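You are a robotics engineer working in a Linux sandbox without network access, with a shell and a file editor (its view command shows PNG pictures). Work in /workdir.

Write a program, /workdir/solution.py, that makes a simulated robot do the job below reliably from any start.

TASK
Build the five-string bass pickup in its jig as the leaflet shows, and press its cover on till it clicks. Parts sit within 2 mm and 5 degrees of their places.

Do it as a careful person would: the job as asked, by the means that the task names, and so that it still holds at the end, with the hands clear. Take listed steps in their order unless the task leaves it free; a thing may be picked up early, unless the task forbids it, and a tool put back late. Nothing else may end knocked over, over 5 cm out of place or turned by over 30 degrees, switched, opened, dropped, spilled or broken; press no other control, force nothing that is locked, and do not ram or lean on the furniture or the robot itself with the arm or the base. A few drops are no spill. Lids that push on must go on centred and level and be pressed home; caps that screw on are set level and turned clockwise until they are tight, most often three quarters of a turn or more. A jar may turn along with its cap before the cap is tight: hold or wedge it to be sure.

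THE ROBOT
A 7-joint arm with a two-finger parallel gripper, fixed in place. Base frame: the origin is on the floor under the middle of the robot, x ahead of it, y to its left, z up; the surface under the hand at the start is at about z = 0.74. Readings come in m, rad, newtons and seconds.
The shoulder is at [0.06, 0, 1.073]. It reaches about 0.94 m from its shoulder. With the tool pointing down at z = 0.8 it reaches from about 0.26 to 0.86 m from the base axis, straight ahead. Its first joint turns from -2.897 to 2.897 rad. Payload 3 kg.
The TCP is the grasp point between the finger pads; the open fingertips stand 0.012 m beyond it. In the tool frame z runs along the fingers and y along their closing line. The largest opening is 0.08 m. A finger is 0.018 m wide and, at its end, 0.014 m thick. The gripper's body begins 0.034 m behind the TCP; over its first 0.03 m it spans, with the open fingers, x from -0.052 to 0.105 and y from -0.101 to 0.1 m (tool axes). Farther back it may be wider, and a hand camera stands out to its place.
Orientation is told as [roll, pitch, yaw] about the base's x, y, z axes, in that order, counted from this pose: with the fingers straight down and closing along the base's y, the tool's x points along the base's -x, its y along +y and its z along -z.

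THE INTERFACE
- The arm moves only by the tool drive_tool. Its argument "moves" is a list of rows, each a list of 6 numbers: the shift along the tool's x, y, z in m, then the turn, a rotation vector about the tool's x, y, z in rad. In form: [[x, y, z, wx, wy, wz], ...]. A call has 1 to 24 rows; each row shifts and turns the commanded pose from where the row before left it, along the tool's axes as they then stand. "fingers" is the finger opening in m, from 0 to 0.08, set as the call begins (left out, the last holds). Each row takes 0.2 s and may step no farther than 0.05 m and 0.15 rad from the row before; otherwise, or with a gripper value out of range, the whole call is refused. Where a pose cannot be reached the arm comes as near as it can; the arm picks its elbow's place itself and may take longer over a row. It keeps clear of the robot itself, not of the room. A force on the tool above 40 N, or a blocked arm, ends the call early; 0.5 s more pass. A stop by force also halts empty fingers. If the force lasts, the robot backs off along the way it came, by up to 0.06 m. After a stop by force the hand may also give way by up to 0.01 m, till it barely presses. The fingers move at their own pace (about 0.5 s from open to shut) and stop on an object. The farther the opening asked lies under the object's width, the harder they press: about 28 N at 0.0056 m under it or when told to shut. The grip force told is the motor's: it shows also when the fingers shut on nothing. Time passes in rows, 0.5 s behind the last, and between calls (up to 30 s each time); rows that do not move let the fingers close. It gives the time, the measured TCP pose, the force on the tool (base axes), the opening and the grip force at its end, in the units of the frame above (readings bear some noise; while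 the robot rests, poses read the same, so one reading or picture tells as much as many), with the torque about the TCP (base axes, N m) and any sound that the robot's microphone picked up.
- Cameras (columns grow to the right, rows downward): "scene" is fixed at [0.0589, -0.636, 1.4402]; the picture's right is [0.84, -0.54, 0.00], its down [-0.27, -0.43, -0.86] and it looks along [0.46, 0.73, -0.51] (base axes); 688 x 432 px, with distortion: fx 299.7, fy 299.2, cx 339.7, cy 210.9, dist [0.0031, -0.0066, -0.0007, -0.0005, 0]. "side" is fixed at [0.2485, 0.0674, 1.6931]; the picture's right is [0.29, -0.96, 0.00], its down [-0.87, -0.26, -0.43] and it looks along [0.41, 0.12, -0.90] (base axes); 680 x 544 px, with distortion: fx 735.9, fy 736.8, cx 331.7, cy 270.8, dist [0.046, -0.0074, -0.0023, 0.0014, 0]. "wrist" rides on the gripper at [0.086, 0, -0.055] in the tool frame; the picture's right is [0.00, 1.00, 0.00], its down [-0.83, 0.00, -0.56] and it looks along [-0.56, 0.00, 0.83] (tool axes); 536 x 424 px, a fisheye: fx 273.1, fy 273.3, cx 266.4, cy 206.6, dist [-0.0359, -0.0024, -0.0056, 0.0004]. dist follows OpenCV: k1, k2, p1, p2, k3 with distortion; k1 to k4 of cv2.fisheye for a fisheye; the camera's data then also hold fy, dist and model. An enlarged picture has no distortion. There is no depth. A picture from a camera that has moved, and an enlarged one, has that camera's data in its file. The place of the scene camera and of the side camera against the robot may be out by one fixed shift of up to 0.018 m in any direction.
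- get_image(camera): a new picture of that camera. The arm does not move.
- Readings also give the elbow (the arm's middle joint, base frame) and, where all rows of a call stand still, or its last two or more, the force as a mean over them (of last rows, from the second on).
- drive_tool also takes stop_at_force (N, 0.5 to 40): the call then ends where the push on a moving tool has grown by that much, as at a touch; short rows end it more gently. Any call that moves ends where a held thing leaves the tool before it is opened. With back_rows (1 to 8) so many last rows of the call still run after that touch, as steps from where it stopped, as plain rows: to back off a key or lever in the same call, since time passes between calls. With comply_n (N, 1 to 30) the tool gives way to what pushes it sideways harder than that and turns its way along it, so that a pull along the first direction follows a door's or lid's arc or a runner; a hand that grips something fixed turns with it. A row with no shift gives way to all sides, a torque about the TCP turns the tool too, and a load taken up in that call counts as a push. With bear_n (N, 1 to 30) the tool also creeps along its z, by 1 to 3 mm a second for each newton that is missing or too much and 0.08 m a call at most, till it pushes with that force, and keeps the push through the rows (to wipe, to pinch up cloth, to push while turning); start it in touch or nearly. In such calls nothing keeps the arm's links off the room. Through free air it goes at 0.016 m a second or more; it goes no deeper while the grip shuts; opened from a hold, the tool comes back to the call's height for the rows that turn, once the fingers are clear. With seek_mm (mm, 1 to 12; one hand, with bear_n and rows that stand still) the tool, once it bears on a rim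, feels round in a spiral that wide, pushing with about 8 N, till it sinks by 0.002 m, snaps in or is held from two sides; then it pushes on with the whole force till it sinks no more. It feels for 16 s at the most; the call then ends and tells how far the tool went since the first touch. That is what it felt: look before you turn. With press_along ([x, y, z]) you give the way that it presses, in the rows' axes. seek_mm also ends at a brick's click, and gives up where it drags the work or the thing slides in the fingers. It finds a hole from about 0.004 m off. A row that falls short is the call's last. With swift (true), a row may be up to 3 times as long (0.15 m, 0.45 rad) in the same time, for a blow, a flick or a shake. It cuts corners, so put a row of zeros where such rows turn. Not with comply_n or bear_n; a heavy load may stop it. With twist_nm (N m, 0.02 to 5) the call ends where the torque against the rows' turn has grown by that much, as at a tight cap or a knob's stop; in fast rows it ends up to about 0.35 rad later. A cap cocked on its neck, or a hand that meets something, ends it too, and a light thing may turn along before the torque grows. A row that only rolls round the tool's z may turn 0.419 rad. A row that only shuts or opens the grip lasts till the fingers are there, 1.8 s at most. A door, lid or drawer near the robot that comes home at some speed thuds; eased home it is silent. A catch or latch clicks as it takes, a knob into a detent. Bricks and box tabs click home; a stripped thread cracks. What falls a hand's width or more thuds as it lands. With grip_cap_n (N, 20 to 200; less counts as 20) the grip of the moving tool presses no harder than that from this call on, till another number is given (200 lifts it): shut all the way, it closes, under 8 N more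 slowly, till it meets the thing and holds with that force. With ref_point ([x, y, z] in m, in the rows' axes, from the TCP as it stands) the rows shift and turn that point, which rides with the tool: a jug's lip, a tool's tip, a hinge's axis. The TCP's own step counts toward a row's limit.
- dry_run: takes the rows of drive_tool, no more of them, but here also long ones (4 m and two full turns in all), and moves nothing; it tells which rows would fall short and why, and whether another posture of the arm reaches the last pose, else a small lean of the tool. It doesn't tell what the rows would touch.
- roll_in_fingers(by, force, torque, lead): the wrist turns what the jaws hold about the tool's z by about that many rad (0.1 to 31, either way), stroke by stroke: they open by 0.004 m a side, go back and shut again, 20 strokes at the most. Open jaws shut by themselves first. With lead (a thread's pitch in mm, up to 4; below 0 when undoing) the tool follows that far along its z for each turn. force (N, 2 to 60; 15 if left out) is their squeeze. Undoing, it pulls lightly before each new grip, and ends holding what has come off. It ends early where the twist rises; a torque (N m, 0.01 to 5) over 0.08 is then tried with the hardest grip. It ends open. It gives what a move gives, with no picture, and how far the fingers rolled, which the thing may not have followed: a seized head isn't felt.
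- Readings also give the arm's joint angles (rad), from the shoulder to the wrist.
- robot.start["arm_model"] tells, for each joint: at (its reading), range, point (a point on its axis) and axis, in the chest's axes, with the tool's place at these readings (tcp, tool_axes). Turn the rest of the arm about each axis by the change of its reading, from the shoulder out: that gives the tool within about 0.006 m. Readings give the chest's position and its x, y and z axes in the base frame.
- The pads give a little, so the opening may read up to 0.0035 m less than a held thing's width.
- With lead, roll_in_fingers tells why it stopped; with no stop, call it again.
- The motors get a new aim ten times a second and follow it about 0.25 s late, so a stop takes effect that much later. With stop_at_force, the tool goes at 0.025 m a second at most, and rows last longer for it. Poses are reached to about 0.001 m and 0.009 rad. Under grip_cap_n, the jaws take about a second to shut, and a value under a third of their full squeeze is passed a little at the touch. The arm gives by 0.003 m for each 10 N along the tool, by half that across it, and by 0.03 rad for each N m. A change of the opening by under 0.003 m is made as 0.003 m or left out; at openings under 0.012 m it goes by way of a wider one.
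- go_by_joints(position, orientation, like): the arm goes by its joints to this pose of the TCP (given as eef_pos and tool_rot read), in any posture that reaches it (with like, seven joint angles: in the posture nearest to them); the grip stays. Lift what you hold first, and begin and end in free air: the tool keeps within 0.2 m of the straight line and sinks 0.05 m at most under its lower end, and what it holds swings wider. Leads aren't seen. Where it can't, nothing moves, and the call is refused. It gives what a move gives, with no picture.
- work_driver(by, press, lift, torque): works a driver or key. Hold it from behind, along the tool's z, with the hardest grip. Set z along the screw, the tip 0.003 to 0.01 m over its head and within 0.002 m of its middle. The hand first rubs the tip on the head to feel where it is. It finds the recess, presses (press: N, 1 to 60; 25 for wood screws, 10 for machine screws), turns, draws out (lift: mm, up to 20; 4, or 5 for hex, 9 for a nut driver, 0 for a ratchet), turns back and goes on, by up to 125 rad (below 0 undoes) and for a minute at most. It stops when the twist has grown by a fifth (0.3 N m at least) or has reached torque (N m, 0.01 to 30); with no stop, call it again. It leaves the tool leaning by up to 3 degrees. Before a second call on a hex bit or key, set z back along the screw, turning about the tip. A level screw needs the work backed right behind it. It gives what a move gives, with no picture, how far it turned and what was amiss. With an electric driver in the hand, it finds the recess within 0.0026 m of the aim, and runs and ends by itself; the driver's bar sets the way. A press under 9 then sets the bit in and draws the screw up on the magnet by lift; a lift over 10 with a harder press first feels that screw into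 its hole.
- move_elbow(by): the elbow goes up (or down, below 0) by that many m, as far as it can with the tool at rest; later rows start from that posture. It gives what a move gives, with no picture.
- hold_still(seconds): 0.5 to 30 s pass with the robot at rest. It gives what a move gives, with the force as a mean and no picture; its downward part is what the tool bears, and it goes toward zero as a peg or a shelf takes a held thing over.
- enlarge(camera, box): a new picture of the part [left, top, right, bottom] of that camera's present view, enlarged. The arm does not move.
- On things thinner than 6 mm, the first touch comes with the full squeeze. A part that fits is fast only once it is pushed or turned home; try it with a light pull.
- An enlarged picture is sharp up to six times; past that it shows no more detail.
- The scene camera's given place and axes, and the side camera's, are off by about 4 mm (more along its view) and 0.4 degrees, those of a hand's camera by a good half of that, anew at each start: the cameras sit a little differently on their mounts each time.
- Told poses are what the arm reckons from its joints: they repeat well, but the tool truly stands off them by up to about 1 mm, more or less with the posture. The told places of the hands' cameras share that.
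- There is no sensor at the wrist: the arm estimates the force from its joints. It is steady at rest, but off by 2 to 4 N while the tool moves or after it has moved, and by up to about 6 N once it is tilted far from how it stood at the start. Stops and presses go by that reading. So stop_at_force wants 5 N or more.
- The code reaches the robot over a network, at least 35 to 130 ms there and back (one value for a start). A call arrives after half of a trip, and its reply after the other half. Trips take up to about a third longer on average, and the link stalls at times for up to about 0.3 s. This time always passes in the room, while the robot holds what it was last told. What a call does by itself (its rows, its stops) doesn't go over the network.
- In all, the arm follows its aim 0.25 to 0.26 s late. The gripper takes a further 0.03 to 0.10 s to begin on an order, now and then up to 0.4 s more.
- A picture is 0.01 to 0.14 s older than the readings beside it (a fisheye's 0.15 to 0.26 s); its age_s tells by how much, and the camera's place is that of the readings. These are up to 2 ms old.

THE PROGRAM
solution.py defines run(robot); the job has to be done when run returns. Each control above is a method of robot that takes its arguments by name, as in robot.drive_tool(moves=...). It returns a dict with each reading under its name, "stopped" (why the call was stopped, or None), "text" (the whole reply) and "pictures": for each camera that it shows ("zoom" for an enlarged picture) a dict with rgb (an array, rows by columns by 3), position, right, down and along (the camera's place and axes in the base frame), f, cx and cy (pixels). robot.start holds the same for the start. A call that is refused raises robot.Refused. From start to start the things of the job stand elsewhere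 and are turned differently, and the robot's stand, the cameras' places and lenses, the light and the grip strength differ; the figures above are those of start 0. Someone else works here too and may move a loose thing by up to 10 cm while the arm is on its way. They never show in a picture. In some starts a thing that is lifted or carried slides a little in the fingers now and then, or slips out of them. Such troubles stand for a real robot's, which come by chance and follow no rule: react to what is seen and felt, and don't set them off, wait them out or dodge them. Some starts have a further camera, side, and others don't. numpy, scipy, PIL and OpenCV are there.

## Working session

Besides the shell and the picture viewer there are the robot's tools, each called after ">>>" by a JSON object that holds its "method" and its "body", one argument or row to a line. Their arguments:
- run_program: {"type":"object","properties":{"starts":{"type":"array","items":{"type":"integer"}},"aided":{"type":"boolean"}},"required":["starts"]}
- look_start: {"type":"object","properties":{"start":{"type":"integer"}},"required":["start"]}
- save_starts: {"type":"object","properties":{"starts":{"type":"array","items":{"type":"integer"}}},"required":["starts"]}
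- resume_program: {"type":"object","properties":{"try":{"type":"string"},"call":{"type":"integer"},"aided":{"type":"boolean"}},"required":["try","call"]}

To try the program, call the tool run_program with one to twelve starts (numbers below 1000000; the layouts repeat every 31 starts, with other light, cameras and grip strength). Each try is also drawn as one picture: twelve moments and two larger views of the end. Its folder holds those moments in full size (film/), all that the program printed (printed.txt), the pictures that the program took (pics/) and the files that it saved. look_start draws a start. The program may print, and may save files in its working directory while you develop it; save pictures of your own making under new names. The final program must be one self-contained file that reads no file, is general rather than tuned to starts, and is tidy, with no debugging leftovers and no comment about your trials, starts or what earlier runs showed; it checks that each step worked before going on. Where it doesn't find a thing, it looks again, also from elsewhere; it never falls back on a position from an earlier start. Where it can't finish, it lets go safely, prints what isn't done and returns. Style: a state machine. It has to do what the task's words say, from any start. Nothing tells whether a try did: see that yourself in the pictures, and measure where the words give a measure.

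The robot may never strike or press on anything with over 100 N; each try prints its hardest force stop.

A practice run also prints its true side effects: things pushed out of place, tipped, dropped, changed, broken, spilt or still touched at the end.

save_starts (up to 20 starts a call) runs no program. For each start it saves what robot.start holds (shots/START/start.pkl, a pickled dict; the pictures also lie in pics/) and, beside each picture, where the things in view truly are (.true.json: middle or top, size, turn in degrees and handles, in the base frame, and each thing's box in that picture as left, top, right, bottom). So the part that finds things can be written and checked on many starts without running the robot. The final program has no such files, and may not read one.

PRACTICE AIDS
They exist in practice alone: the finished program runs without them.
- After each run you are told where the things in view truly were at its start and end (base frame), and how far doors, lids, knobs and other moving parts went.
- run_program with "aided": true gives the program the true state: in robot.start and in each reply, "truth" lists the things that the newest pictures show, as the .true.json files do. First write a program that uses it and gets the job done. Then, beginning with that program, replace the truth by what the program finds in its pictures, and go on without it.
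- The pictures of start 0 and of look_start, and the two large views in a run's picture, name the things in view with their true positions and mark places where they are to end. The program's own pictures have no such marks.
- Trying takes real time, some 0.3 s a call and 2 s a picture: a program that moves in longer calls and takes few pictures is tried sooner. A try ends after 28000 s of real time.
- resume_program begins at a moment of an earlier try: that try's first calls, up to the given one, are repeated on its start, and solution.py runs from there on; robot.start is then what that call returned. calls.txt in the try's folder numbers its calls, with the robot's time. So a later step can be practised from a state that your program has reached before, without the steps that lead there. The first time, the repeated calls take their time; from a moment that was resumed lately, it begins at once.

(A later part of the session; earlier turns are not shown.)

```bash
cd /workdir && cat src/a_geom.py src/b_shapes.py src/c_arm.py
```

```text
"""Builds the five-string bass pickup in its jig: baseplate, two magnets, two coils, ten poles, cover.

All seeing is done with the hand camera, by fitting the edges of the things' known shapes to its
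pictures. The jig, seen from all sides, also tells how that camera sits on the hand.

The job is a state machine (class Job):

    LOCATE    find the jig
    SURVEY    find the parts and whatever else stands round the jig
    CHOOSE    decide which part is next and how to handle it
    EXAMINE   look at that part closely
    PICK      take it
    INSERT    line it up with its seat and lower it till it is felt to be in
    SET_DOWN  put it on a free spot, to take it afresh
    DRAG      slide it out of a place where the fingers cannot take it
    TIP       lay it flat if it lies on its side
    PRESS     push it home; the cover till it clicks
    CHECK     see that the layer just built sits in its place
    RECOVER   free the hand after a step that did not work
    FINISH    let go and lift the hand clear
"""

import heapq
import itertools
from collections import namedtuple
from enum import Enum
from functools import cached_property, lru_cache

import cv2
import numpy as np
from scipy.optimize import least_squares
from scipy.spatial.transform import Rotation

MM = 1e-3
X, Y, Z = np.eye(3)


# ---------------------------------------------------------------- poses (4 x 4 matrices)

def pose(position=(0, 0, 0), axes=np.eye(3)):
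    T = np.eye(4)
    T[:3, :3], T[:3, 3] = axes, position
    return T


def shift(x=0.0, y=0.0, z=0.0):
    return pose((x, y, z))


def turn(vector):
    return pose(axes=cv2.Rodrigues(np.asarray(vector, float))[0])


def inverse(T):
    return pose(-T[:3, :3].T @ T[:3, 3], T[:3, :3].T)


def apply(T, points):
    return np.asarray(points) @ T[:3, :3].T + T[:3, 3]


def nudged(T, step):
    """T after a shift and a turn, both along its own axes."""
    return T @ pose(step[:3], turn(step[3:])[:3, :3])


def difference(A, B):
    """The step for which nudged(A, step) is B."""
    D = inverse(A) @ B
    return np.r_[D[:3, 3], Rotation.from_matrix(D[:3, :3]).as_rotvec()]


def flat_pose(x, y, z, yaw=0.0):
    return shift(x, y, z) @ turn(Z * yaw)


def yaw_of(T):
    return np.arctan2(T[1, 0], T[0, 0])


def unit(v):
    return v / np.maximum(np.linalg.norm(v, axis=-1, keepdims=True), 1e-12)


def norm(v):
    return np.linalg.norm(v, axis=-1)


def wrap(angle, period=2 * np.pi):
    return (angle + period / 2) % period - period / 2


def grid(low, high, step):
    """Places (x, y) that fill a rectangle."""
    x, y = np.meshgrid(*[np.arange(a, b + step / 2, step) for a, b in zip(low[:2], high[:2])])
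    return np.c_[x.ravel(), y.ravel()]


# ---------------------------------------------------------------- shapes (given in mm)

def rectangle(x0, x1, y0, y1, z, radius=0.0):
    x0, x1, y0, y1 = min(x0, x1), max(x0, x1), min(y0, y1), max(y0, y1)
    corners = [(x1 - radius, y1 - radius), (x0 + radius, y1 - radius),
               (x0 + radius, y0 + radius), (x1 - radius, y0 + radius)]
    arc = np.linspace(0, np.pi / 2, 5) if radius else [0.0]
    return [(x + radius * np.cos(a + k * np.pi / 2), y + radius * np.sin(a + k * np.pi / 2), z)
            for k, (x, y) in enumerate(corners) for a in arc]


def circle(x, y, z, radius, corners=24):
    angles = np.arange(corners) * 2 * np.pi / corners
    return [(x + radius * np.cos(a), y + radius * np.sin(a), z) for a in angles]


class Solid:
    """A convex body: level outlines with equal corner counts, from the bottom up."""

    def __init__(self, *outlines):
        V = np.array(outlines, float) * MM
        after = np.roll(V, -1, axis=1)
        sides = unit(np.cross(after[:-1] - V[:-1], V[1:] - V[:-1]))
        cap = np.broadcast_to(Z, sides[:1].shape)
        below, above = np.concatenate([-cap, sides]), np.concatenate([sides, cap])
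        level = np.stack([V, after, below, above], axis=2).reshape(-1, 4, 3)
        rising = np.stack([V[:-1], V[1:], np.roll(sides, 1, axis=1), sides], axis=2)
        self.edges = np.concatenate([level, rising.reshape(-1, 4, 3)])
        self.corners = V.reshape(-1, 3)
        self.normals = np.vstack([sides.reshape(-1, 3), -Z, Z])
        self.offsets = (self.corners @ self.normals.T).max(axis=0)
        self.low, self.high = self.corners.min(axis=0), self.corners.max(axis=0)

    def hides(self, eye, points, depth=0.1 * MM):
        """Whether the lines of sight from the eye to the points pass through the body."""
        room = self.offsets - depth - self.normals @ eye
        speed = (points - eye) @ self.normals.T
        reach = room / np.where(np.abs(speed) < 1e-12, 1e-12, speed)
        enter = np.where(speed < 0, reach, 0.0).max(axis=1)
        leave = np.where(speed >= 0, reach, 1.0).min(axis=1)
        return enter < np.minimum(leave, 1.0)

    def top(self, T, places):
        """Heights of the body's upper side, at pose T, over the places (x, y); 0 beside it."""
        normals = self.normals @ T[:3, :3].T
        room = self.offsets + normals @ T[:3, 3] - places @ normals[:, :2].T
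        rise = np.where(np.abs(normals[:, 2]) < 1e-9, 1e-9, normals[:, 2])
        upper, lower = (room / rise)[:, rise > 0].min(axis=1), (room / rise)[:, rise < 0].max(axis=1)
        return np.where(upper >= lower, upper, 0.0)


def slab(length, width, z0, z1, radius=0.0, x=0.0, y=0.0):
    return Solid(*[rectangle(x - length / 2, x + length / 2, y - width / 2, y + width / 2, z, radius)
                   for z in (z0, z1)])


def lathe(x, y, *profile, corners=24):
    return Solid(*[circle(x, y, z, radius, corners) for z, radius in profile])


def rim(x, y, z, radius, facing=1):
    """The edge of a round hole or mark in a level face."""
    ring = np.array(circle(x, y, z, radius)) * MM
    normal = np.broadcast_to(facing * Z, ring.shape)
    return np.stack([ring, np.roll(ring, -1, axis=0), normal, normal], axis=1)


class Shape:
    """Solids and rims, with points strewn along their edges for matching with pictures."""

    def __init__(self, solids, rims=(), spacing=1.5):
        self.solids = solids
        edges = np.concatenate([s.edges for s in solids] + list(rims))
        is_rim = np.arange(len(edges)) >= sum(len(s.edges) for s in solids)
        lengths = norm(edges[:, 1] - edges[:, 0])
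        counts = np.maximum(1, np.round(lengths / (spacing * MM))).astype(int)
        which = np.repeat(np.arange(len(edges)), counts)
        along = np.concatenate([(np.arange(n) + 0.5) / n for n in counts])[:, None]
        start, end, self.face_a, self.face_b = edges[which].transpose(1, 0, 2)
        self.points = start + along * (end - start)
        self.tangents = unit(end - start)
        self.weights = (lengths / counts)[which] / (spacing * MM)
        self.sharp = is_rim[which] | ((self.face_a * self.face_b).sum(axis=1) < 0.85)
        self.corners = np.vstack([s.corners for s in solids])
        self.low, self.high = self.corners.min(axis=0), self.corners.max(axis=0)
        self.middle = (self.low + self.high) / 2

    def hides(self, eye, points):
        hidden = np.zeros(len(points), bool)
        rays = unit(points - eye)
        for solid in self.solids:
            to_solid = (solid.low + solid.high) / 2 - eye
            near = ~hidden & (norm(np.cross(rays, to_solid)) < norm(solid.high - solid.low) / 2)
            if near.any():
                hidden[near] = solid.hides(eye, points[near])
        return hidden

    def depth(self, points):
        """How far each point lies inside the shape; below 0 outside."""
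        return np.max([(s.offsets - points @ s.normals.T).min(axis=1) for s in self.solids], axis=0)

    def top(self, T, places):
        return np.max([solid.top(T, places) for solid in self.solids], axis=0)

    def visible(self, eye):
        """Indices of the edge points that show from the eye (given in the shape's frame)."""
        to_eye = eye - self.points
        a, b = (self.face_a * to_eye).sum(axis=1) > 0, (self.face_b * to_eye).sum(axis=1) > 0
        facing = np.flatnonzero(np.where(self.sharp, a | b, a ^ b))
        return facing[~self.hides(eye, self.points[facing])]


# ---------------------------------------------------------------- the things of the job
# Each has its origin in the middle of its underside and its length along x.

QUADRANTS = list(itertools.product((1, -1), repeat=2))
ROWS = (11.6, -11.6)
HOLES = (-35.0, -17.5, 0.0, 17.5, 35.0)
PIN_X = 45.6


def bevelled(length, width, z0, z1, radius, bevel):
    levels = ((z0, bevel), (z0 + bevel, 0), (z1 - bevel, 0), (z1, bevel))
    return Solid(*[rectangle(b - length / 2, length / 2 - b, b - width / 2, width / 2 - b, z, radius - b)
                   for z, b in levels])


def jig_shape():
    solids = [bevelled(149.6, 94.6, 0, 14, 2.5, 1.1), bevelled(92, 34, 13, 21.8, 1.2, 0.5)]
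    levels = ((14, 0), (27, 0), (28.8, 1.1))
    for a, b in QUADRANTS:
        solids.append(Solid(*[rectangle(a * (53 + c), a * 57, b * 14, b * 30, z) for z, c in levels]))
        solids.append(Solid(*[rectangle(a * 39, a * 53, b * (26 + c), b * 30, z) for z, c in levels]))
    return Shape(solids, [rim(a * 67.1, b * 39.1, 14.6, 4) for a, b in QUADRANTS])


def plate_shape():
    solids = [slab(105, 50.8, 0, 2, 3)]
    for a, y in itertools.product((1, -1), ROWS):
        solids += [slab(3, 19, 2, 6.4, x=a * 41, y=y),
                   slab(14, 3, 2, 6.4, x=a * 32.5, y=y + 8), slab(14, 3, 2, 6.4, x=a * 32.5, y=y - 8),
                   lathe(a * PIN_X, y, (2, 3), (8, 3)),
                   lathe(a * PIN_X, y, (8, 1.6), (14.3, 1.6), (16, 0.7))]
    return Shape(solids)


def coil_shape():
    solids = [slab(100, 22, 0, 0.8, 7.5), slab(98, 20, 0.8, 11.2, 6.5), slab(100, 22, 11.2, 12, 7.5)]
    holes = [(x, 5.0) for x in HOLES] + [(x, 2.0) for x in (-PIN_X, PIN_X)]
    return Shape(solids, [rim(x, 0, z, r, facing) for x, r in holes for z, facing in ((0, -1), (12, 1))])


@lru_cache(maxsize=None)
def hand_shape(opening):
    """The gripper in the tool frame, for an opening in m."""
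    def finger(side, *levels):
        return Solid(*[rectangle(-w, w, side * (gap + inner), side * (gap + outer), z)
                       for z, w, inner, outer in levels])

    gap = opening / MM / 2
    solids = [slab(40, 204, -110, -34)]
    for side in (1, -1):
        solids += [finger(side, (-6, 9, 0, 14.8), (9, 9, 0, 14.8), (12, 6.5, 0, 14.8)),
                   finger(side, (-23, 10, 17, 25), (-6, 9, 8, 15.5)),
                   finger(side, (-34, 10.5, 10.5, 25), (-22, 10, 10.5, 25))]
    return Shape(solids)


@lru_cache(maxsize=None)
def hand_points(opening):
    """Points all over the hand, with its camera and wrist, for telling how near it comes to things."""
    body = Solid(rectangle(-32, 32, -102, 102, -110), rectangle(-32, 32, -102, 102, -48),
                 rectangle(-22, 22, -101, 101, -34))
    bulk = Shape([body, slab(32, 60, -80, -34, x=-36), slab(76, 36, -80, -38, x=68),
                  lathe(0, 0, (-300, 55), (-110, 55), corners=8)], spacing=7)
    tips = [(x, side * (opening / MM / 2 + y), 12) for x in (-3, 0, 3) for y in (3, 6, 9, 12) for side in (1, -1)]
    return np.vstack([bulk.points, Shape(hand_shape(opening).solids[1:], spacing=2.5).points, np.array(tips) * MM])


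SHAPES = {
    "jig": jig_shape(),
    "plate": plate_shape(),
    "magnet": Shape([slab(78, 12, 0, 6)], spacing=1.0),
    "coil": coil_shape(),
    "pole": Shape([lathe(0, 0, (0, 4.05), (0.7, 4.75), (16.3, 4.75), (17, 4.05), corners=48)], spacing=0.5),
    "cover": Shape([slab(104.8, 51, 0, 21, 2.8)], [rim(x, y, 21, 5.33) for x in HOLES for y in ROWS]),
    "tray": Shape([slab(240, 90, 0, 6)] + [slab(247, 8, 6, 15, y=y) for y in (28, -28)], spacing=3),
    "leaflet": Shape([slab(420, 297, -1, 0, y=148.5)], spacing=5),
    "holder": Shape([slab(150, 70, 0, 12.6)],
                    [rim(x, y, 12.6, 5.4) for x in range(-60, 61, 30) for y in (20, -20)], spacing=2),
}

# The height of each part's sides (mm), and its seats on the jig in the leaflet's order.
SIDES = {"plate": 2, "magnet": 6, "coil": 12, "pole": 17, "cover": 21}
SEATS = {
    "plate": [shift(z=22 * MM)],
    "magnet": [shift(0, y * MM, 24 * MM) for y in ROWS],
    "coil": [shift(0, y * MM, 30 * MM) for y in ROWS],
    "pole": [shift(x * MM, y * MM, 30 * MM) for y in ROWS for x in HOLES],
    "cover": [shift(z=23.4 * MM)],
}


# ---------------------------------------------------------------- the arm

DOWN = np.diag([-1.0, 1.0, -1.0])
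SHOULDER = np.array([0.06, 0.0, 1.073])
FINGERTIP = 12 * MM
MID_TWIST = np.pi / 4
GRIP = 28


class Trouble(Exception):
    """A step did not work; the text tells which."""


def tool_pose(position, yaw, lean=(0, 0, 0)):
    """The tool pointing down, turned by yaw and then leant about a level axis."""
    return pose(position, (turn(lean) @ turn(Z * yaw))[:3, :3] @ DOWN)


def to_polar(T):
    """Radius, azimuth, height, wrist twist and lean: values that blend without passing a joint limit."""
    x, y, _ = T[:3, 3] - SHOULDER
    azimuth = np.arctan2(y, x)
    axes = turn(-Z * azimuth)[:3, :3] @ T[:3, :3] @ DOWN
    lean = unit(np.cross(Z, axes[:, 2])) * np.arccos(np.clip(axes[2, 2], -1, 1))
    twist = wrap(yaw_of(turn(-lean)[:3, :3] @ axes) - MID_TWIST) + MID_TWIST
    return np.array([np.hypot(x, y), azimuth, T[2, 3], twist, lean[0], lean[1]])


def from_polar(values):
    radius, azimuth, height, twist, lean_x, lean_y = values
    local = tool_pose((radius, 0, height), twist, (lean_x, lean_y, 0))
    return shift(*SHOULDER[:2]) @ turn(Z * azimuth) @ local


def spare_reach(T):
    """How much farther the arm could stretch at this pose; below 0 it is out of reach."""
    x, y, z = apply(inverse(T), SHOULDER) + [0, 0, 0.207]
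    return 0.7194 - np.hypot(np.hypot(x, y) - 0.088, z)


def in_range(T, spare=10 * MM):
    radius, _, _, twist, _, _ = to_polar(T)
    return spare < spare_reach(T) < 0.46 and radius > 0.27 and abs(twist - MID_TWIST) < 2.6


def line(start, goal, step, angle_step=0.13):
    """Poses from start to goal along a straight line."""
    way = difference(start, goal)
    count = int(max(1, np.ceil(norm(way[:3]) / step - 1e-6), np.ceil(norm(way[3:]) / angle_step)))
    return [nudged(start, way * (i + 1) / count) for i in range(count)]


def arc(start, goal, step):
    """Poses from start to goal on a way round the robot."""
    a, b = to_polar(start), to_polar(goal)
    for count in itertools.count(1):
        poses = [from_polar(a + (b - a) * i / count) for i in range(count + 1)]
        rows = np.array([difference(p, q) for p, q in zip(poses, poses[1:])])
        if norm(rows[:, :3]).max() <= step and norm(rows[:, 3:]).max() <= 0.14:
            return poses[1:]


class Arm:
    """Drives the tool and keeps the newest readings."""

    def __init__(self, robot):
        self.robot = robot
        self.clicks = 0
        self.read(robot.start)

    def read(self, reply):
        self.reply = reply
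        self.pose = pose(reply["eef_pos"], Rotation.from_euler("xyz", reply["tool_rot"]).as_matrix() @ DOWN)
        self.opening = reply["gripper_width"]
        self.clicks += any(sound in str(reply.get("heard")) for sound in ("snap", "click"))

    def follow(self, poses, rest=0, **options):
        """Drives through the poses. Tells whether a touch that was asked for ended the move."""
        poses = [self.pose, *poses]
        poses = [self.pose] + [T for a, b in zip(poses, poses[1:]) for T in line(a, b, 48 * MM, 0.145)]
        poses += [poses[-1]] * rest
        rows = [difference(a, b).tolist() for a, b in zip(poses, poses[1:])]
        for i in range(0, len(rows), 24):
            self.read(self.robot.drive_tool(moves=rows[i:i + 24], **options))
            reason = self.reply["stopped"]
            if reason and "as much as was asked" in reason:
                return True
            if reason:
                raise Trouble(reason)
            if any(key.startswith("out of reach") for key in self.reply):
                raise Trouble("the arm fell short of its way")
        return False

    def travel(self, goal, rest=3, **options):
        self.follow(arc(self.pose, goal, 45 * MM), rest, **options)

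    def slide(self, goal, step=10 * MM, rest=2, **options):
        return self.follow(line(self.pose, goal, step), rest, **options)

    def feel(self, goal, force=6):
        """Moves slowly toward the goal and tells whether something stopped it on the way."""
        return self.slide(goal, 1 * MM, stop_at_force=force) or norm((goal - self.pose)[:3, 3]) > 3 * MM

    def settle(self, goal, tolerance=0.8 * MM):
        for _ in range(3):
            miss = difference(self.pose, goal)
            if norm(miss[:3]) < tolerance and norm(miss[3:]) < 0.012:
                break
            self.slide(goal)

    def rise(self, height, step=10 * MM):
        self.slide(shift(z=height) @ self.pose, step)

    def fingers(self, opening):
        """Sets the opening. A jolt at the first touch may stop the order, which is then given again."""
        for _ in range(3):
            self.read(self.robot.drive_tool(moves=[[0] * 6] * 3, fingers=float(min(opening, 0.08)), grip_cap_n=GRIP))
            if not self.reply["stopped"]:
                break
```

```bash
cd /workdir && cat src/d_eye.py src/e_search.py src/f_survey.py
```

```text
# ---------------------------------------------------------------- the hand camera

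def camera_pose(picture):
    u, _, v = np.linalg.svd(np.array([picture["right"], picture["down"], picture["along"]]).T)
    return pose(picture["position"], u @ v)


class View:
    """An enlarged (undistorted) picture of the hand camera."""

    def __init__(self, picture, eye, opening):
        self.eye, self.rgb = eye, picture["rgb"]
        self.focal, self.centre = picture["f"], np.array([picture["cx"], picture["cy"]])
        self.size = np.array(self.rgb.shape[1::-1])
        self.tool = camera_pose(picture) @ inverse(eye.told_mount)
        self.hand = hand_shape(round(opening, 4))
        self.tones = cv2.GaussianBlur(np.log(self.rgb.astype(np.float32) + 15), (0, 0), 0.9)

    @property
    def camera(self):
        return self.tool @ self.eye.mount

    def project(self, points):
        local = apply(inverse(self.camera), points)
        return local[..., :2] / np.maximum(local[..., 2:], 1e-3) * self.focal + self.centre

    def inside(self, pixels, margin=0):
        return ((pixels >= margin) & (pixels <= self.size - 1 - margin)).all(axis=-1)

    def hidden(self, points, blockers=()):
        """Which points lie behind the hand or behind one of the (shape, pose) blockers."""
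        hidden = np.zeros(len(points), bool)
        for shape, T in [(self.hand, self.tool), *blockers]:
            to_shape = inverse(T)
            hidden |= shape.hides(apply(to_shape, self.camera[:3, 3]), apply(to_shape, points))
        return hidden

    def clear_mask(self, blockers=()):
        """1 where the picture is free of the fingers and of the blockers."""
        mask = np.ones(self.rgb.shape[:2], np.float32)
        bodies = [apply(self.tool, solid.corners) for solid in self.hand.solids[1:]]
        for points in bodies + [apply(T, shape.points) for shape, T in blockers]:
            points = points[apply(inverse(self.camera), points)[:, 2] > 0.02]
            if len(points):
                cv2.fillConvexPoly(mask, cv2.convexHull(self.project(points).round().astype(np.int32)), 0)
        return cv2.erode(mask, np.ones((9, 9)), borderValue=0)


class Eye:
    """Takes views, and knows how the camera truly sits on the hand."""

    def __init__(self, arm):
        self.arm = arm
        self.lens = arm.reply["pictures"]["wrist"]
        self.told_mount = inverse(arm.pose) @ camera_pose(self.lens)
        self.mount = self.told_mount

    def fisheye_pixels(self, points):
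        lens = self.lens
        local = apply(inverse(self.arm.pose @ self.mount), points)
        angle = np.arctan2(norm(local[:, :2]), local[:, 2])
        radius = angle * np.polyval([*lens["dist"][::-1], 1], angle ** 2)
        return unit(local[:, :2]) * radius[:, None] * [lens["f"], lens["fy"]] + [lens["cx"], lens["cy"]]

    def look(self, points, margin=6):
        """An enlarged view that shows the points."""
        pixels = self.fisheye_pixels(points)
        limit = np.array(self.lens["rgb"].shape[1::-1]) - 1
        middle = np.clip((pixels.min(axis=0) + pixels.max(axis=0)) / 2, 0, limit)
        half = np.maximum(np.ptp(pixels, axis=0) / 2 + margin, 40)
        return self.enlarge(np.r_[np.maximum(middle - half, 0), np.minimum(middle + half, limit)])

    def enlarge(self, box):
        reply = self.arm.robot.enlarge(camera="wrist", box=[int(round(v)) for v in box])
        return View(reply["pictures"]["zoom"], self, self.arm.opening)

    def stand_off(self, point, distance, yaw, lean=(0, 0, 0)):
        """The tool pose from which the camera looks straight at the point."""
        axes = tool_pose((0, 0, 0), yaw, lean)
        return shift(*(point - apply(axes @ self.mount, Z * distance))) @ axes


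# ---------------------------------------------------------------- fitting shapes to views

Match = namedtuple("Match", "points pixels normals weights expected")


def match_edges(shape, T, view, reach, blockers=()):
    """Looks across each visible edge of the shape for the nearest edge in the picture."""
    index = shape.visible(apply(inverse(T), view.camera[:3, 3]))
    points = apply(T, shape.points[index])
    pixels = view.project(points)
    shown = view.inside(pixels, reach + 3) & ~view.hidden(points, blockers)
    index, pixels = index[shown], pixels[shown]
    if not len(index):
        return Match(np.zeros((0, 3)), pixels, pixels, np.zeros(0), 0.0)
    along = unit(view.project(apply(T, shape.points[index] + 0.1 * MM * shape.tangents[index])) - pixels)
    across = along[:, ::-1] * [1, -1]
    steps = np.arange(-np.ceil(reach) - 1, np.ceil(reach) + 1.1, 0.5)
    profile = 0
    for offset in (-1.5, 0, 1.5):
        probes = ((pixels + offset * along)[:, None] + steps[:, None] * across[:, None]).astype(np.float32)
        profile = profile + cv2.remap(view.tones, probes[..., 0], probes[..., 1], cv2.INTER_CUBIC) / 3
    slope = norm(profile[:, 2:] - profile[:, :-2])
    before, here, after, steps = slope[:, :-2], slope[:, 1:-1], slope[:, 2:], steps[2:-2]
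    merit = np.where((here > before) & (here >= after), np.minimum(here, 0.15), 0)
    merit = merit * np.exp(-0.5 * (steps / (0.6 * reach)) ** 2)
    best = np.arange(len(index)), merit.argmax(axis=1)
    bend = np.minimum(before[best] - 2 * here[best] + after[best], -1e-9)
    offsets = steps[best[1]] + 0.25 * (before[best] - after[best]) / bend
    weights = np.clip((here[best] - 0.035) / 0.1, 0, 1) * (merit[best] > 0) * shape.weights[index]
    found = weights > 0
    return Match(shape.points[index][found], (pixels + offsets[:, None] * across)[found],
                 across[found], weights[found], shape.weights[index].sum())


def edge_equations(match, T, view, reach):
    """Normal equations for a step of T, and how much of the edges agree with the picture."""
    in_camera = inverse(view.camera) @ T
    local = apply(in_camera, match.points)
    ray = local[:, :2] / local[:, 2:]
    misses = ((ray * view.focal + view.centre - match.pixels) * match.normals).sum(axis=1)
    pull = np.c_[match.normals, -(match.normals * ray).sum(axis=1)] * view.focal / local[:, 2:]
    pull = pull @ in_camera[:3, :3]
    J = np.c_[pull, np.cross(match.points, pull)]
    weights = match.weights / (1 + (misses / (0.3 * reach)) ** 2) / 4
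    agreement = (match.weights * np.exp(-0.5 * misses ** 2)).sum()
    return J.T @ (J * weights[:, None]), J.T @ (weights * misses), agreement


def fit(shape, guess, views, spread, reaches=(8, 5, 3, 2), blockers=(), start=None):
    """The pose near the guess (spread: its doubt along its own six axes) that suits the views best.

    Also gives the share of the visible edges that the pictures bear out."""
    prior = np.diag(np.asarray(spread, float) ** -2)
    T = guess if start is None else start
    for reach in reaches:
        matches = [match_edges(shape, T, view, reach, blockers) for view in views]
        for _ in range(3):
            H, g, agreement = map(sum, zip(*[edge_equations(m, T, v, reach) for m, v in zip(matches, views)]))
            T = nudged(T, -np.linalg.solve(H + prior, g + prior @ difference(guess, T)))
    return T, agreement / max(sum(m.expected for m in matches), 10)


# ---------------------------------------------------------------- searching views for things

TABLE_GUESS = 0.74


class Relief:
    """Edges and colours of several views, gathered on a grid of places above a patch of the table.

    An edge is kept as a complex number with twice its direction as the angle."""

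    LEVEL = 3 * MM

    def __init__(self, views, low, high, table, cell=1.5 * MM, levels=21, blockers=()):
        self.views, self.cell, self.table = views, cell, table
        self.origin = np.r_[low[:2], table]
        self.size = tuple(np.ceil((high[:2] - low[:2]) / cell).astype(int))
        edges = np.zeros((levels, *self.size[::-1], 2), np.float32)
        tones = np.zeros((levels, *self.size[::-1], 3), np.float32)
        seen = np.zeros((levels, *self.size[::-1]), np.float32)
        for view in views:
            flat, shown = self.flatten(view, blockers)
            field = self.edge_field(flat, shown)
            flat = self.shrink(flat * shown[..., None])
            shown = self.shrink(shown)
            for level in range(levels):
                lift = self.lifting(view, level * self.LEVEL)
                for total, layer in ((edges, field), (tones, flat), (seen, shown)):
                    total[level] += cv2.warpAffine(layer, lift, self.size)
        for total in (edges, tones):
            total /= np.maximum(seen, 0.5)[..., None]
        self.edges, self.tones, self.shown = edges.view(np.complex64)[..., 0], tones, seen > 0.5

    def shrink(self, layer):
        return cv2.resize(layer, self.size, interpolation=cv2.INTER_AREA)

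    def flatten(self, view, blockers):
        """The view as the table's plane would look from above, at half the cell size."""
        to_camera = inverse(view.camera)
        corner = apply(to_camera, self.origin - [self.cell / 4, self.cell / 4, 0])
        lens = np.array([[view.focal, 0, view.centre[0]], [0, view.focal, view.centre[1]], [0, 0, 1]])
        warp = lens @ np.c_[to_camera[:3, :2] * self.cell / 2, corner]
        size, flags = (2 * self.size[0], 2 * self.size[1]), cv2.WARP_INVERSE_MAP | cv2.INTER_LINEAR
        flat = cv2.warpPerspective(view.tones, warp, size, flags=flags, borderMode=cv2.BORDER_REPLICATE)
        shown = cv2.warpPerspective(view.clear_mask(blockers), warp, size, flags=flags)
        ahead = np.add.outer(np.arange(size[1]) * warp[2, 1], np.arange(size[0]) * warp[2, 0]) + warp[2, 2]
        return flat, (shown * (ahead > 0)).astype(np.float32)

    def edge_field(self, flat, shown):
        dx, dy = (cv2.Sobel(flat, -1, *order, scale=1000 / 8) for order in ((1, 0), (0, 1)))
        strongest = (dx * dx + dy * dy).argmax(axis=2)[..., None]
        dx, dy = (np.take_along_axis(d, strongest, 2)[..., 0] for d in (dx, dy))
        on_edge = cv2.Canny(dx.astype(np.int16), dy.astype(np.int16), 15, 30, L2gradient=True) > 0
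        power = dx * dx + dy * dy + 1e-6
        field = np.dstack([dy * dy - dx * dx, -2 * dx * dy]) * (on_edge * shown / power)[..., None]
        field = cv2.GaussianBlur(self.shrink(field.astype(np.float32)), (0, 0), 1.0) * 5
        return field / np.maximum(norm(field), 1)[..., None]

    def lifting(self, view, height):
        """Moves a flattened view from the table's plane to one that is higher."""
        eye = (view.camera[:3, 3] - self.origin) / self.cell
        scale = 1 - height / self.cell / eye[2]
        return np.c_[np.eye(2) * scale, eye[:2] * (1 - scale)]

    def cells(self, points):
        index = np.rint((points - self.origin) / [self.cell, self.cell, self.LEVEL]).astype(np.int32)
        x, y, z = (np.clip(index[..., i], 0, n - 1) for i, n in enumerate(self.shown.shape[::-1]))
        return (z * self.size[1] + y) * self.size[0] + x

    def places(self, mask, every=2):
        """The table's points under the cells of a mask."""
        y, x = np.nonzero(mask[::every, ::every])
        return self.origin + np.c_[x, y, 0 * x] * self.cell * every

    def score(self, outline, positions, axes):
        """How well an outline lies on edges, for many poses at once."""
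        points, tangents = outline
        cells = self.cells(positions[:, None] + points @ axes.transpose(0, 2, 1))
        return (self.edges.ravel()[cells] * unturn(tangents @ axes.transpose(0, 2, 1))).real.mean(axis=1)

    def gather(self, volume, points, places):
        """The volume's values at the points, as they stand over each of many places."""
        middle = self.origin + np.r_[self.size, 0] // 2 * self.cell
        offsets = self.cells(middle + points) - self.cells(middle)
        return volume.ravel().take(self.cells(places)[:, None] + offsets, mode="clip")


def unturn(directions):
    return (directions[..., 0] - 1j * directions[..., 1]) ** 2


def outline_of(shape, attitude, count=64):
    """Points and directions of the edges that a shape in this attitude shows from above."""
    up = attitude[2, :3]
    index = shape.visible(shape.middle + up * 100)
    index = index[np.abs(shape.tangents[index] @ up) < 0.7]
    marks = np.cumsum(shape.weights[index])
    index = index[np.searchsorted(marks, (np.arange(count) + 0.5) / count * marks[-1])]
    return shape.points[index], shape.tangents[index]


def resting(shape, lift=0, pitch=0, roll=0):
    """A pose with the shape's middle over the origin and its lowest point at lift (mm and degrees)."""
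    T = turn(Y * np.radians(pitch)) @ turn(X * np.radians(roll)) @ shift(*-shape.middle)
    return shift(z=lift * MM - apply(T, shape.corners)[:, 2].min()) @ T


def upper_side(shape, T, step=2 * MM):
    corners = apply(T, shape.corners)
    places = grid(corners.min(axis=0) + step / 2, corners.max(axis=0), step)
    heights = shape.top(shift(z=1) @ T, places)
    return np.c_[places, heights - 1][heights > 0]


def scan(relief, shape, attitudes, places, yaws, apart, suits=None):
    """Yields the best poses, some way apart, among all places, yaws and attitudes.

    They are judged by the edges round them and, if given, by a volume that tells where the colour suits."""
    best = np.zeros(len(places))
    poses = np.zeros((len(places), 4, 4))
    for attitude in attitudes:
        points, tangents = outline_of(shape, attitude)
        face = upper_side(shape, attitude)
        face = np.random.default_rng(0).permutation(face)[:24]
        for yaw in yaws:
            T = turn(Z * yaw) @ attitude
            directions = unturn(tangents @ T[:3, :3].T).astype(np.complex64)
            scores = (relief.gather(relief.edges, apply(T, points), places) @ directions).real / len(points)
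            if suits is not None:
                scores *= np.minimum(1.4 * relief.gather(suits, apply(turn(Z * yaw), face), places).mean(axis=1), 1)
            better = scores > best
            best[better], poses[better] = scores[better], T
    poses[:, :3, 3] += places
    while best.max(initial=0) > 0.2:
        chosen = best.argmax()
        best[norm(places - places[chosen]) < apart] = 0
        yield poses[chosen]


def climb(relief, shape, T, spread):
    """Improves a pose by random trials that close in on the best."""
    outline, dice = outline_of(shape, T), np.random.default_rng(0)
    corners = shape.solids[0].corners
    for scale in (1.0, 1.0, 0.7, 0.7, 0.5, 0.35, 0.25):
        steps = np.vstack([np.zeros(6), dice.normal(size=(400, 6)) * spread * scale])
        axes = T[:3, :3] @ Rotation.from_rotvec(steps[:, 3:]).as_matrix()
        positions = apply(T, shape.middle + steps[:, :3]) - axes @ shape.middle
        sunk = relief.table - positions[:, 2] - (axes[:, 2] @ corners.T).min(axis=1)
        positions[:, 2] += np.maximum(sunk, 0)
        best = relief.score(outline, positions, axes).argmax()
        T = pose(positions[best], axes[best])
    return T


# ---------------------------------------------------------------- the jig and the camera's mount

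def jig_in(view):
    """The jig's pose if the view shows it. Its y axis points away from the robot."""
    foot = apply(view.tool, [-0.13, 0, 0])
    relief = Relief([view], foot - 0.33, foot + 0.33, TABLE_GUESS, 2 * MM, 11)
    warmth = relief.tones[6, ..., 0] - relief.tones[6, ..., 2]
    pads = cv2.GaussianBlur(warmth, (0, 0), 14) - cv2.GaussianBlur(warmth, (0, 0), 3) > 0.1
    places = relief.places(pads & relief.shown[6])
    guesses = scan(relief, SHAPES["jig"], [shift()], places, np.radians(np.arange(0, 180, 3)), 0.03)
    for guess in itertools.islice(guesses, 3):
        T, agreement = fit(SHAPES["jig"], guess, [view], [0.005, 0.005, 0.003, 0.005, 0.005, 0.05], (4, 3, 2))
        if agreement > 0.5:
            return T if T[:3, 1] @ (T[:3, 3] - SHOULDER) > 0 else T @ turn(Z * np.pi)
    return None


def find_jig(arm, eye):
    """Sweeps the hand camera round the robot, the second time from other places."""
    here = to_polar(arm.pose)[1]
    for radius, azimuths in ((0.47, (30, 65, -5, -40, 100)), (0.56, range(-58, 120, 22))):
        for azimuth in sorted(np.radians(azimuths), key=lambda a: abs(a - here)):
            arm.travel(from_polar([radius, azimuth, 1.09, 0, 0, 0]))
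            jig = jig_in(eye.enlarge([126, 20, 406, 290]))
            if jig is not None:
                return jig
    raise Trouble("the jig was not found")


def calibration_views(arm, eye, jig):
    shape, views = SHAPES["jig"], []
    azimuth = to_polar(jig @ pose(axes=DOWN))[1]
    for twist, pitch, roll in ((0, -15, 0), (-80, 10, 15), (-30, 20, 0), (50, 0, -20), (100, 25, 0), (170, 15, 0)):
        yaw = azimuth + np.radians(twist)
        lean = apply(turn(Z * yaw), np.radians([roll, pitch, 0]))
        stand = eye.stand_off(apply(jig, shape.middle), 0.21, yaw, lean)
        if in_range(stand):
            arm.travel(stand, rest=3)
            views.append(eye.look(apply(jig, shape.corners)))
    return views


def calibrate(eye, jig, views):
    """Finds the camera's mount and the jig's pose that agree with the jig as seen from all sides."""
    def misses(x):
        mount, level = nudged(eye.told_mount, x[:6]), flat_pose(*x[6:])
        rows = [difference(level, view.tool @ mount @ T) / np.repeat([0.3 * MM, 0.002], 3) for view, T in seen]
        return np.r_[np.ravel(rows), x[:6] / 0.005]

    x = np.r_[np.zeros(6), jig[:3, 3], yaw_of(jig)]
    for reaches, doubt in (((30, 20, 14, 10, 6, 3, 2), 0.01), ((10, 6, 3, 2), 0.002), ((4, 3, 2), 0.002)):
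        fits = [(view, *fit(SHAPES["jig"], jig, [view], [doubt] * 6, reaches)) for view in views]
        seen = [(view, inverse(view.camera) @ T) for view, T, agreement in fits if agreement > 0.35]
        if len(seen) >= 2:
            x = least_squares(misses, x, loss="soft_l1", x_scale=MM).x
            eye.mount, jig = nudged(eye.told_mount, x[:6]), flat_pose(*x[6:])
    if len(seen) < 4 or np.abs(misses(x)).mean() > 1.5:
        return None
    return jig


def survey_stands(eye, jig, spots):
    """Yields a tool pose from which to view the table round each spot (given along and across the jig)."""
    yaw = yaw_of(jig) + np.pi / 2
    for along, across in spots:
        spot = apply(jig, [along, across, 0])
        for pitch in np.radians((18, 9, 0, -9, -18)):
            stand = eye.stand_off(spot, 0.34, yaw, apply(turn(Z * yaw), Y * pitch))
            if in_range(stand) and apply(inverse(jig), stand[:3, 3])[1] < 0.13:
                yield stand
                break
```

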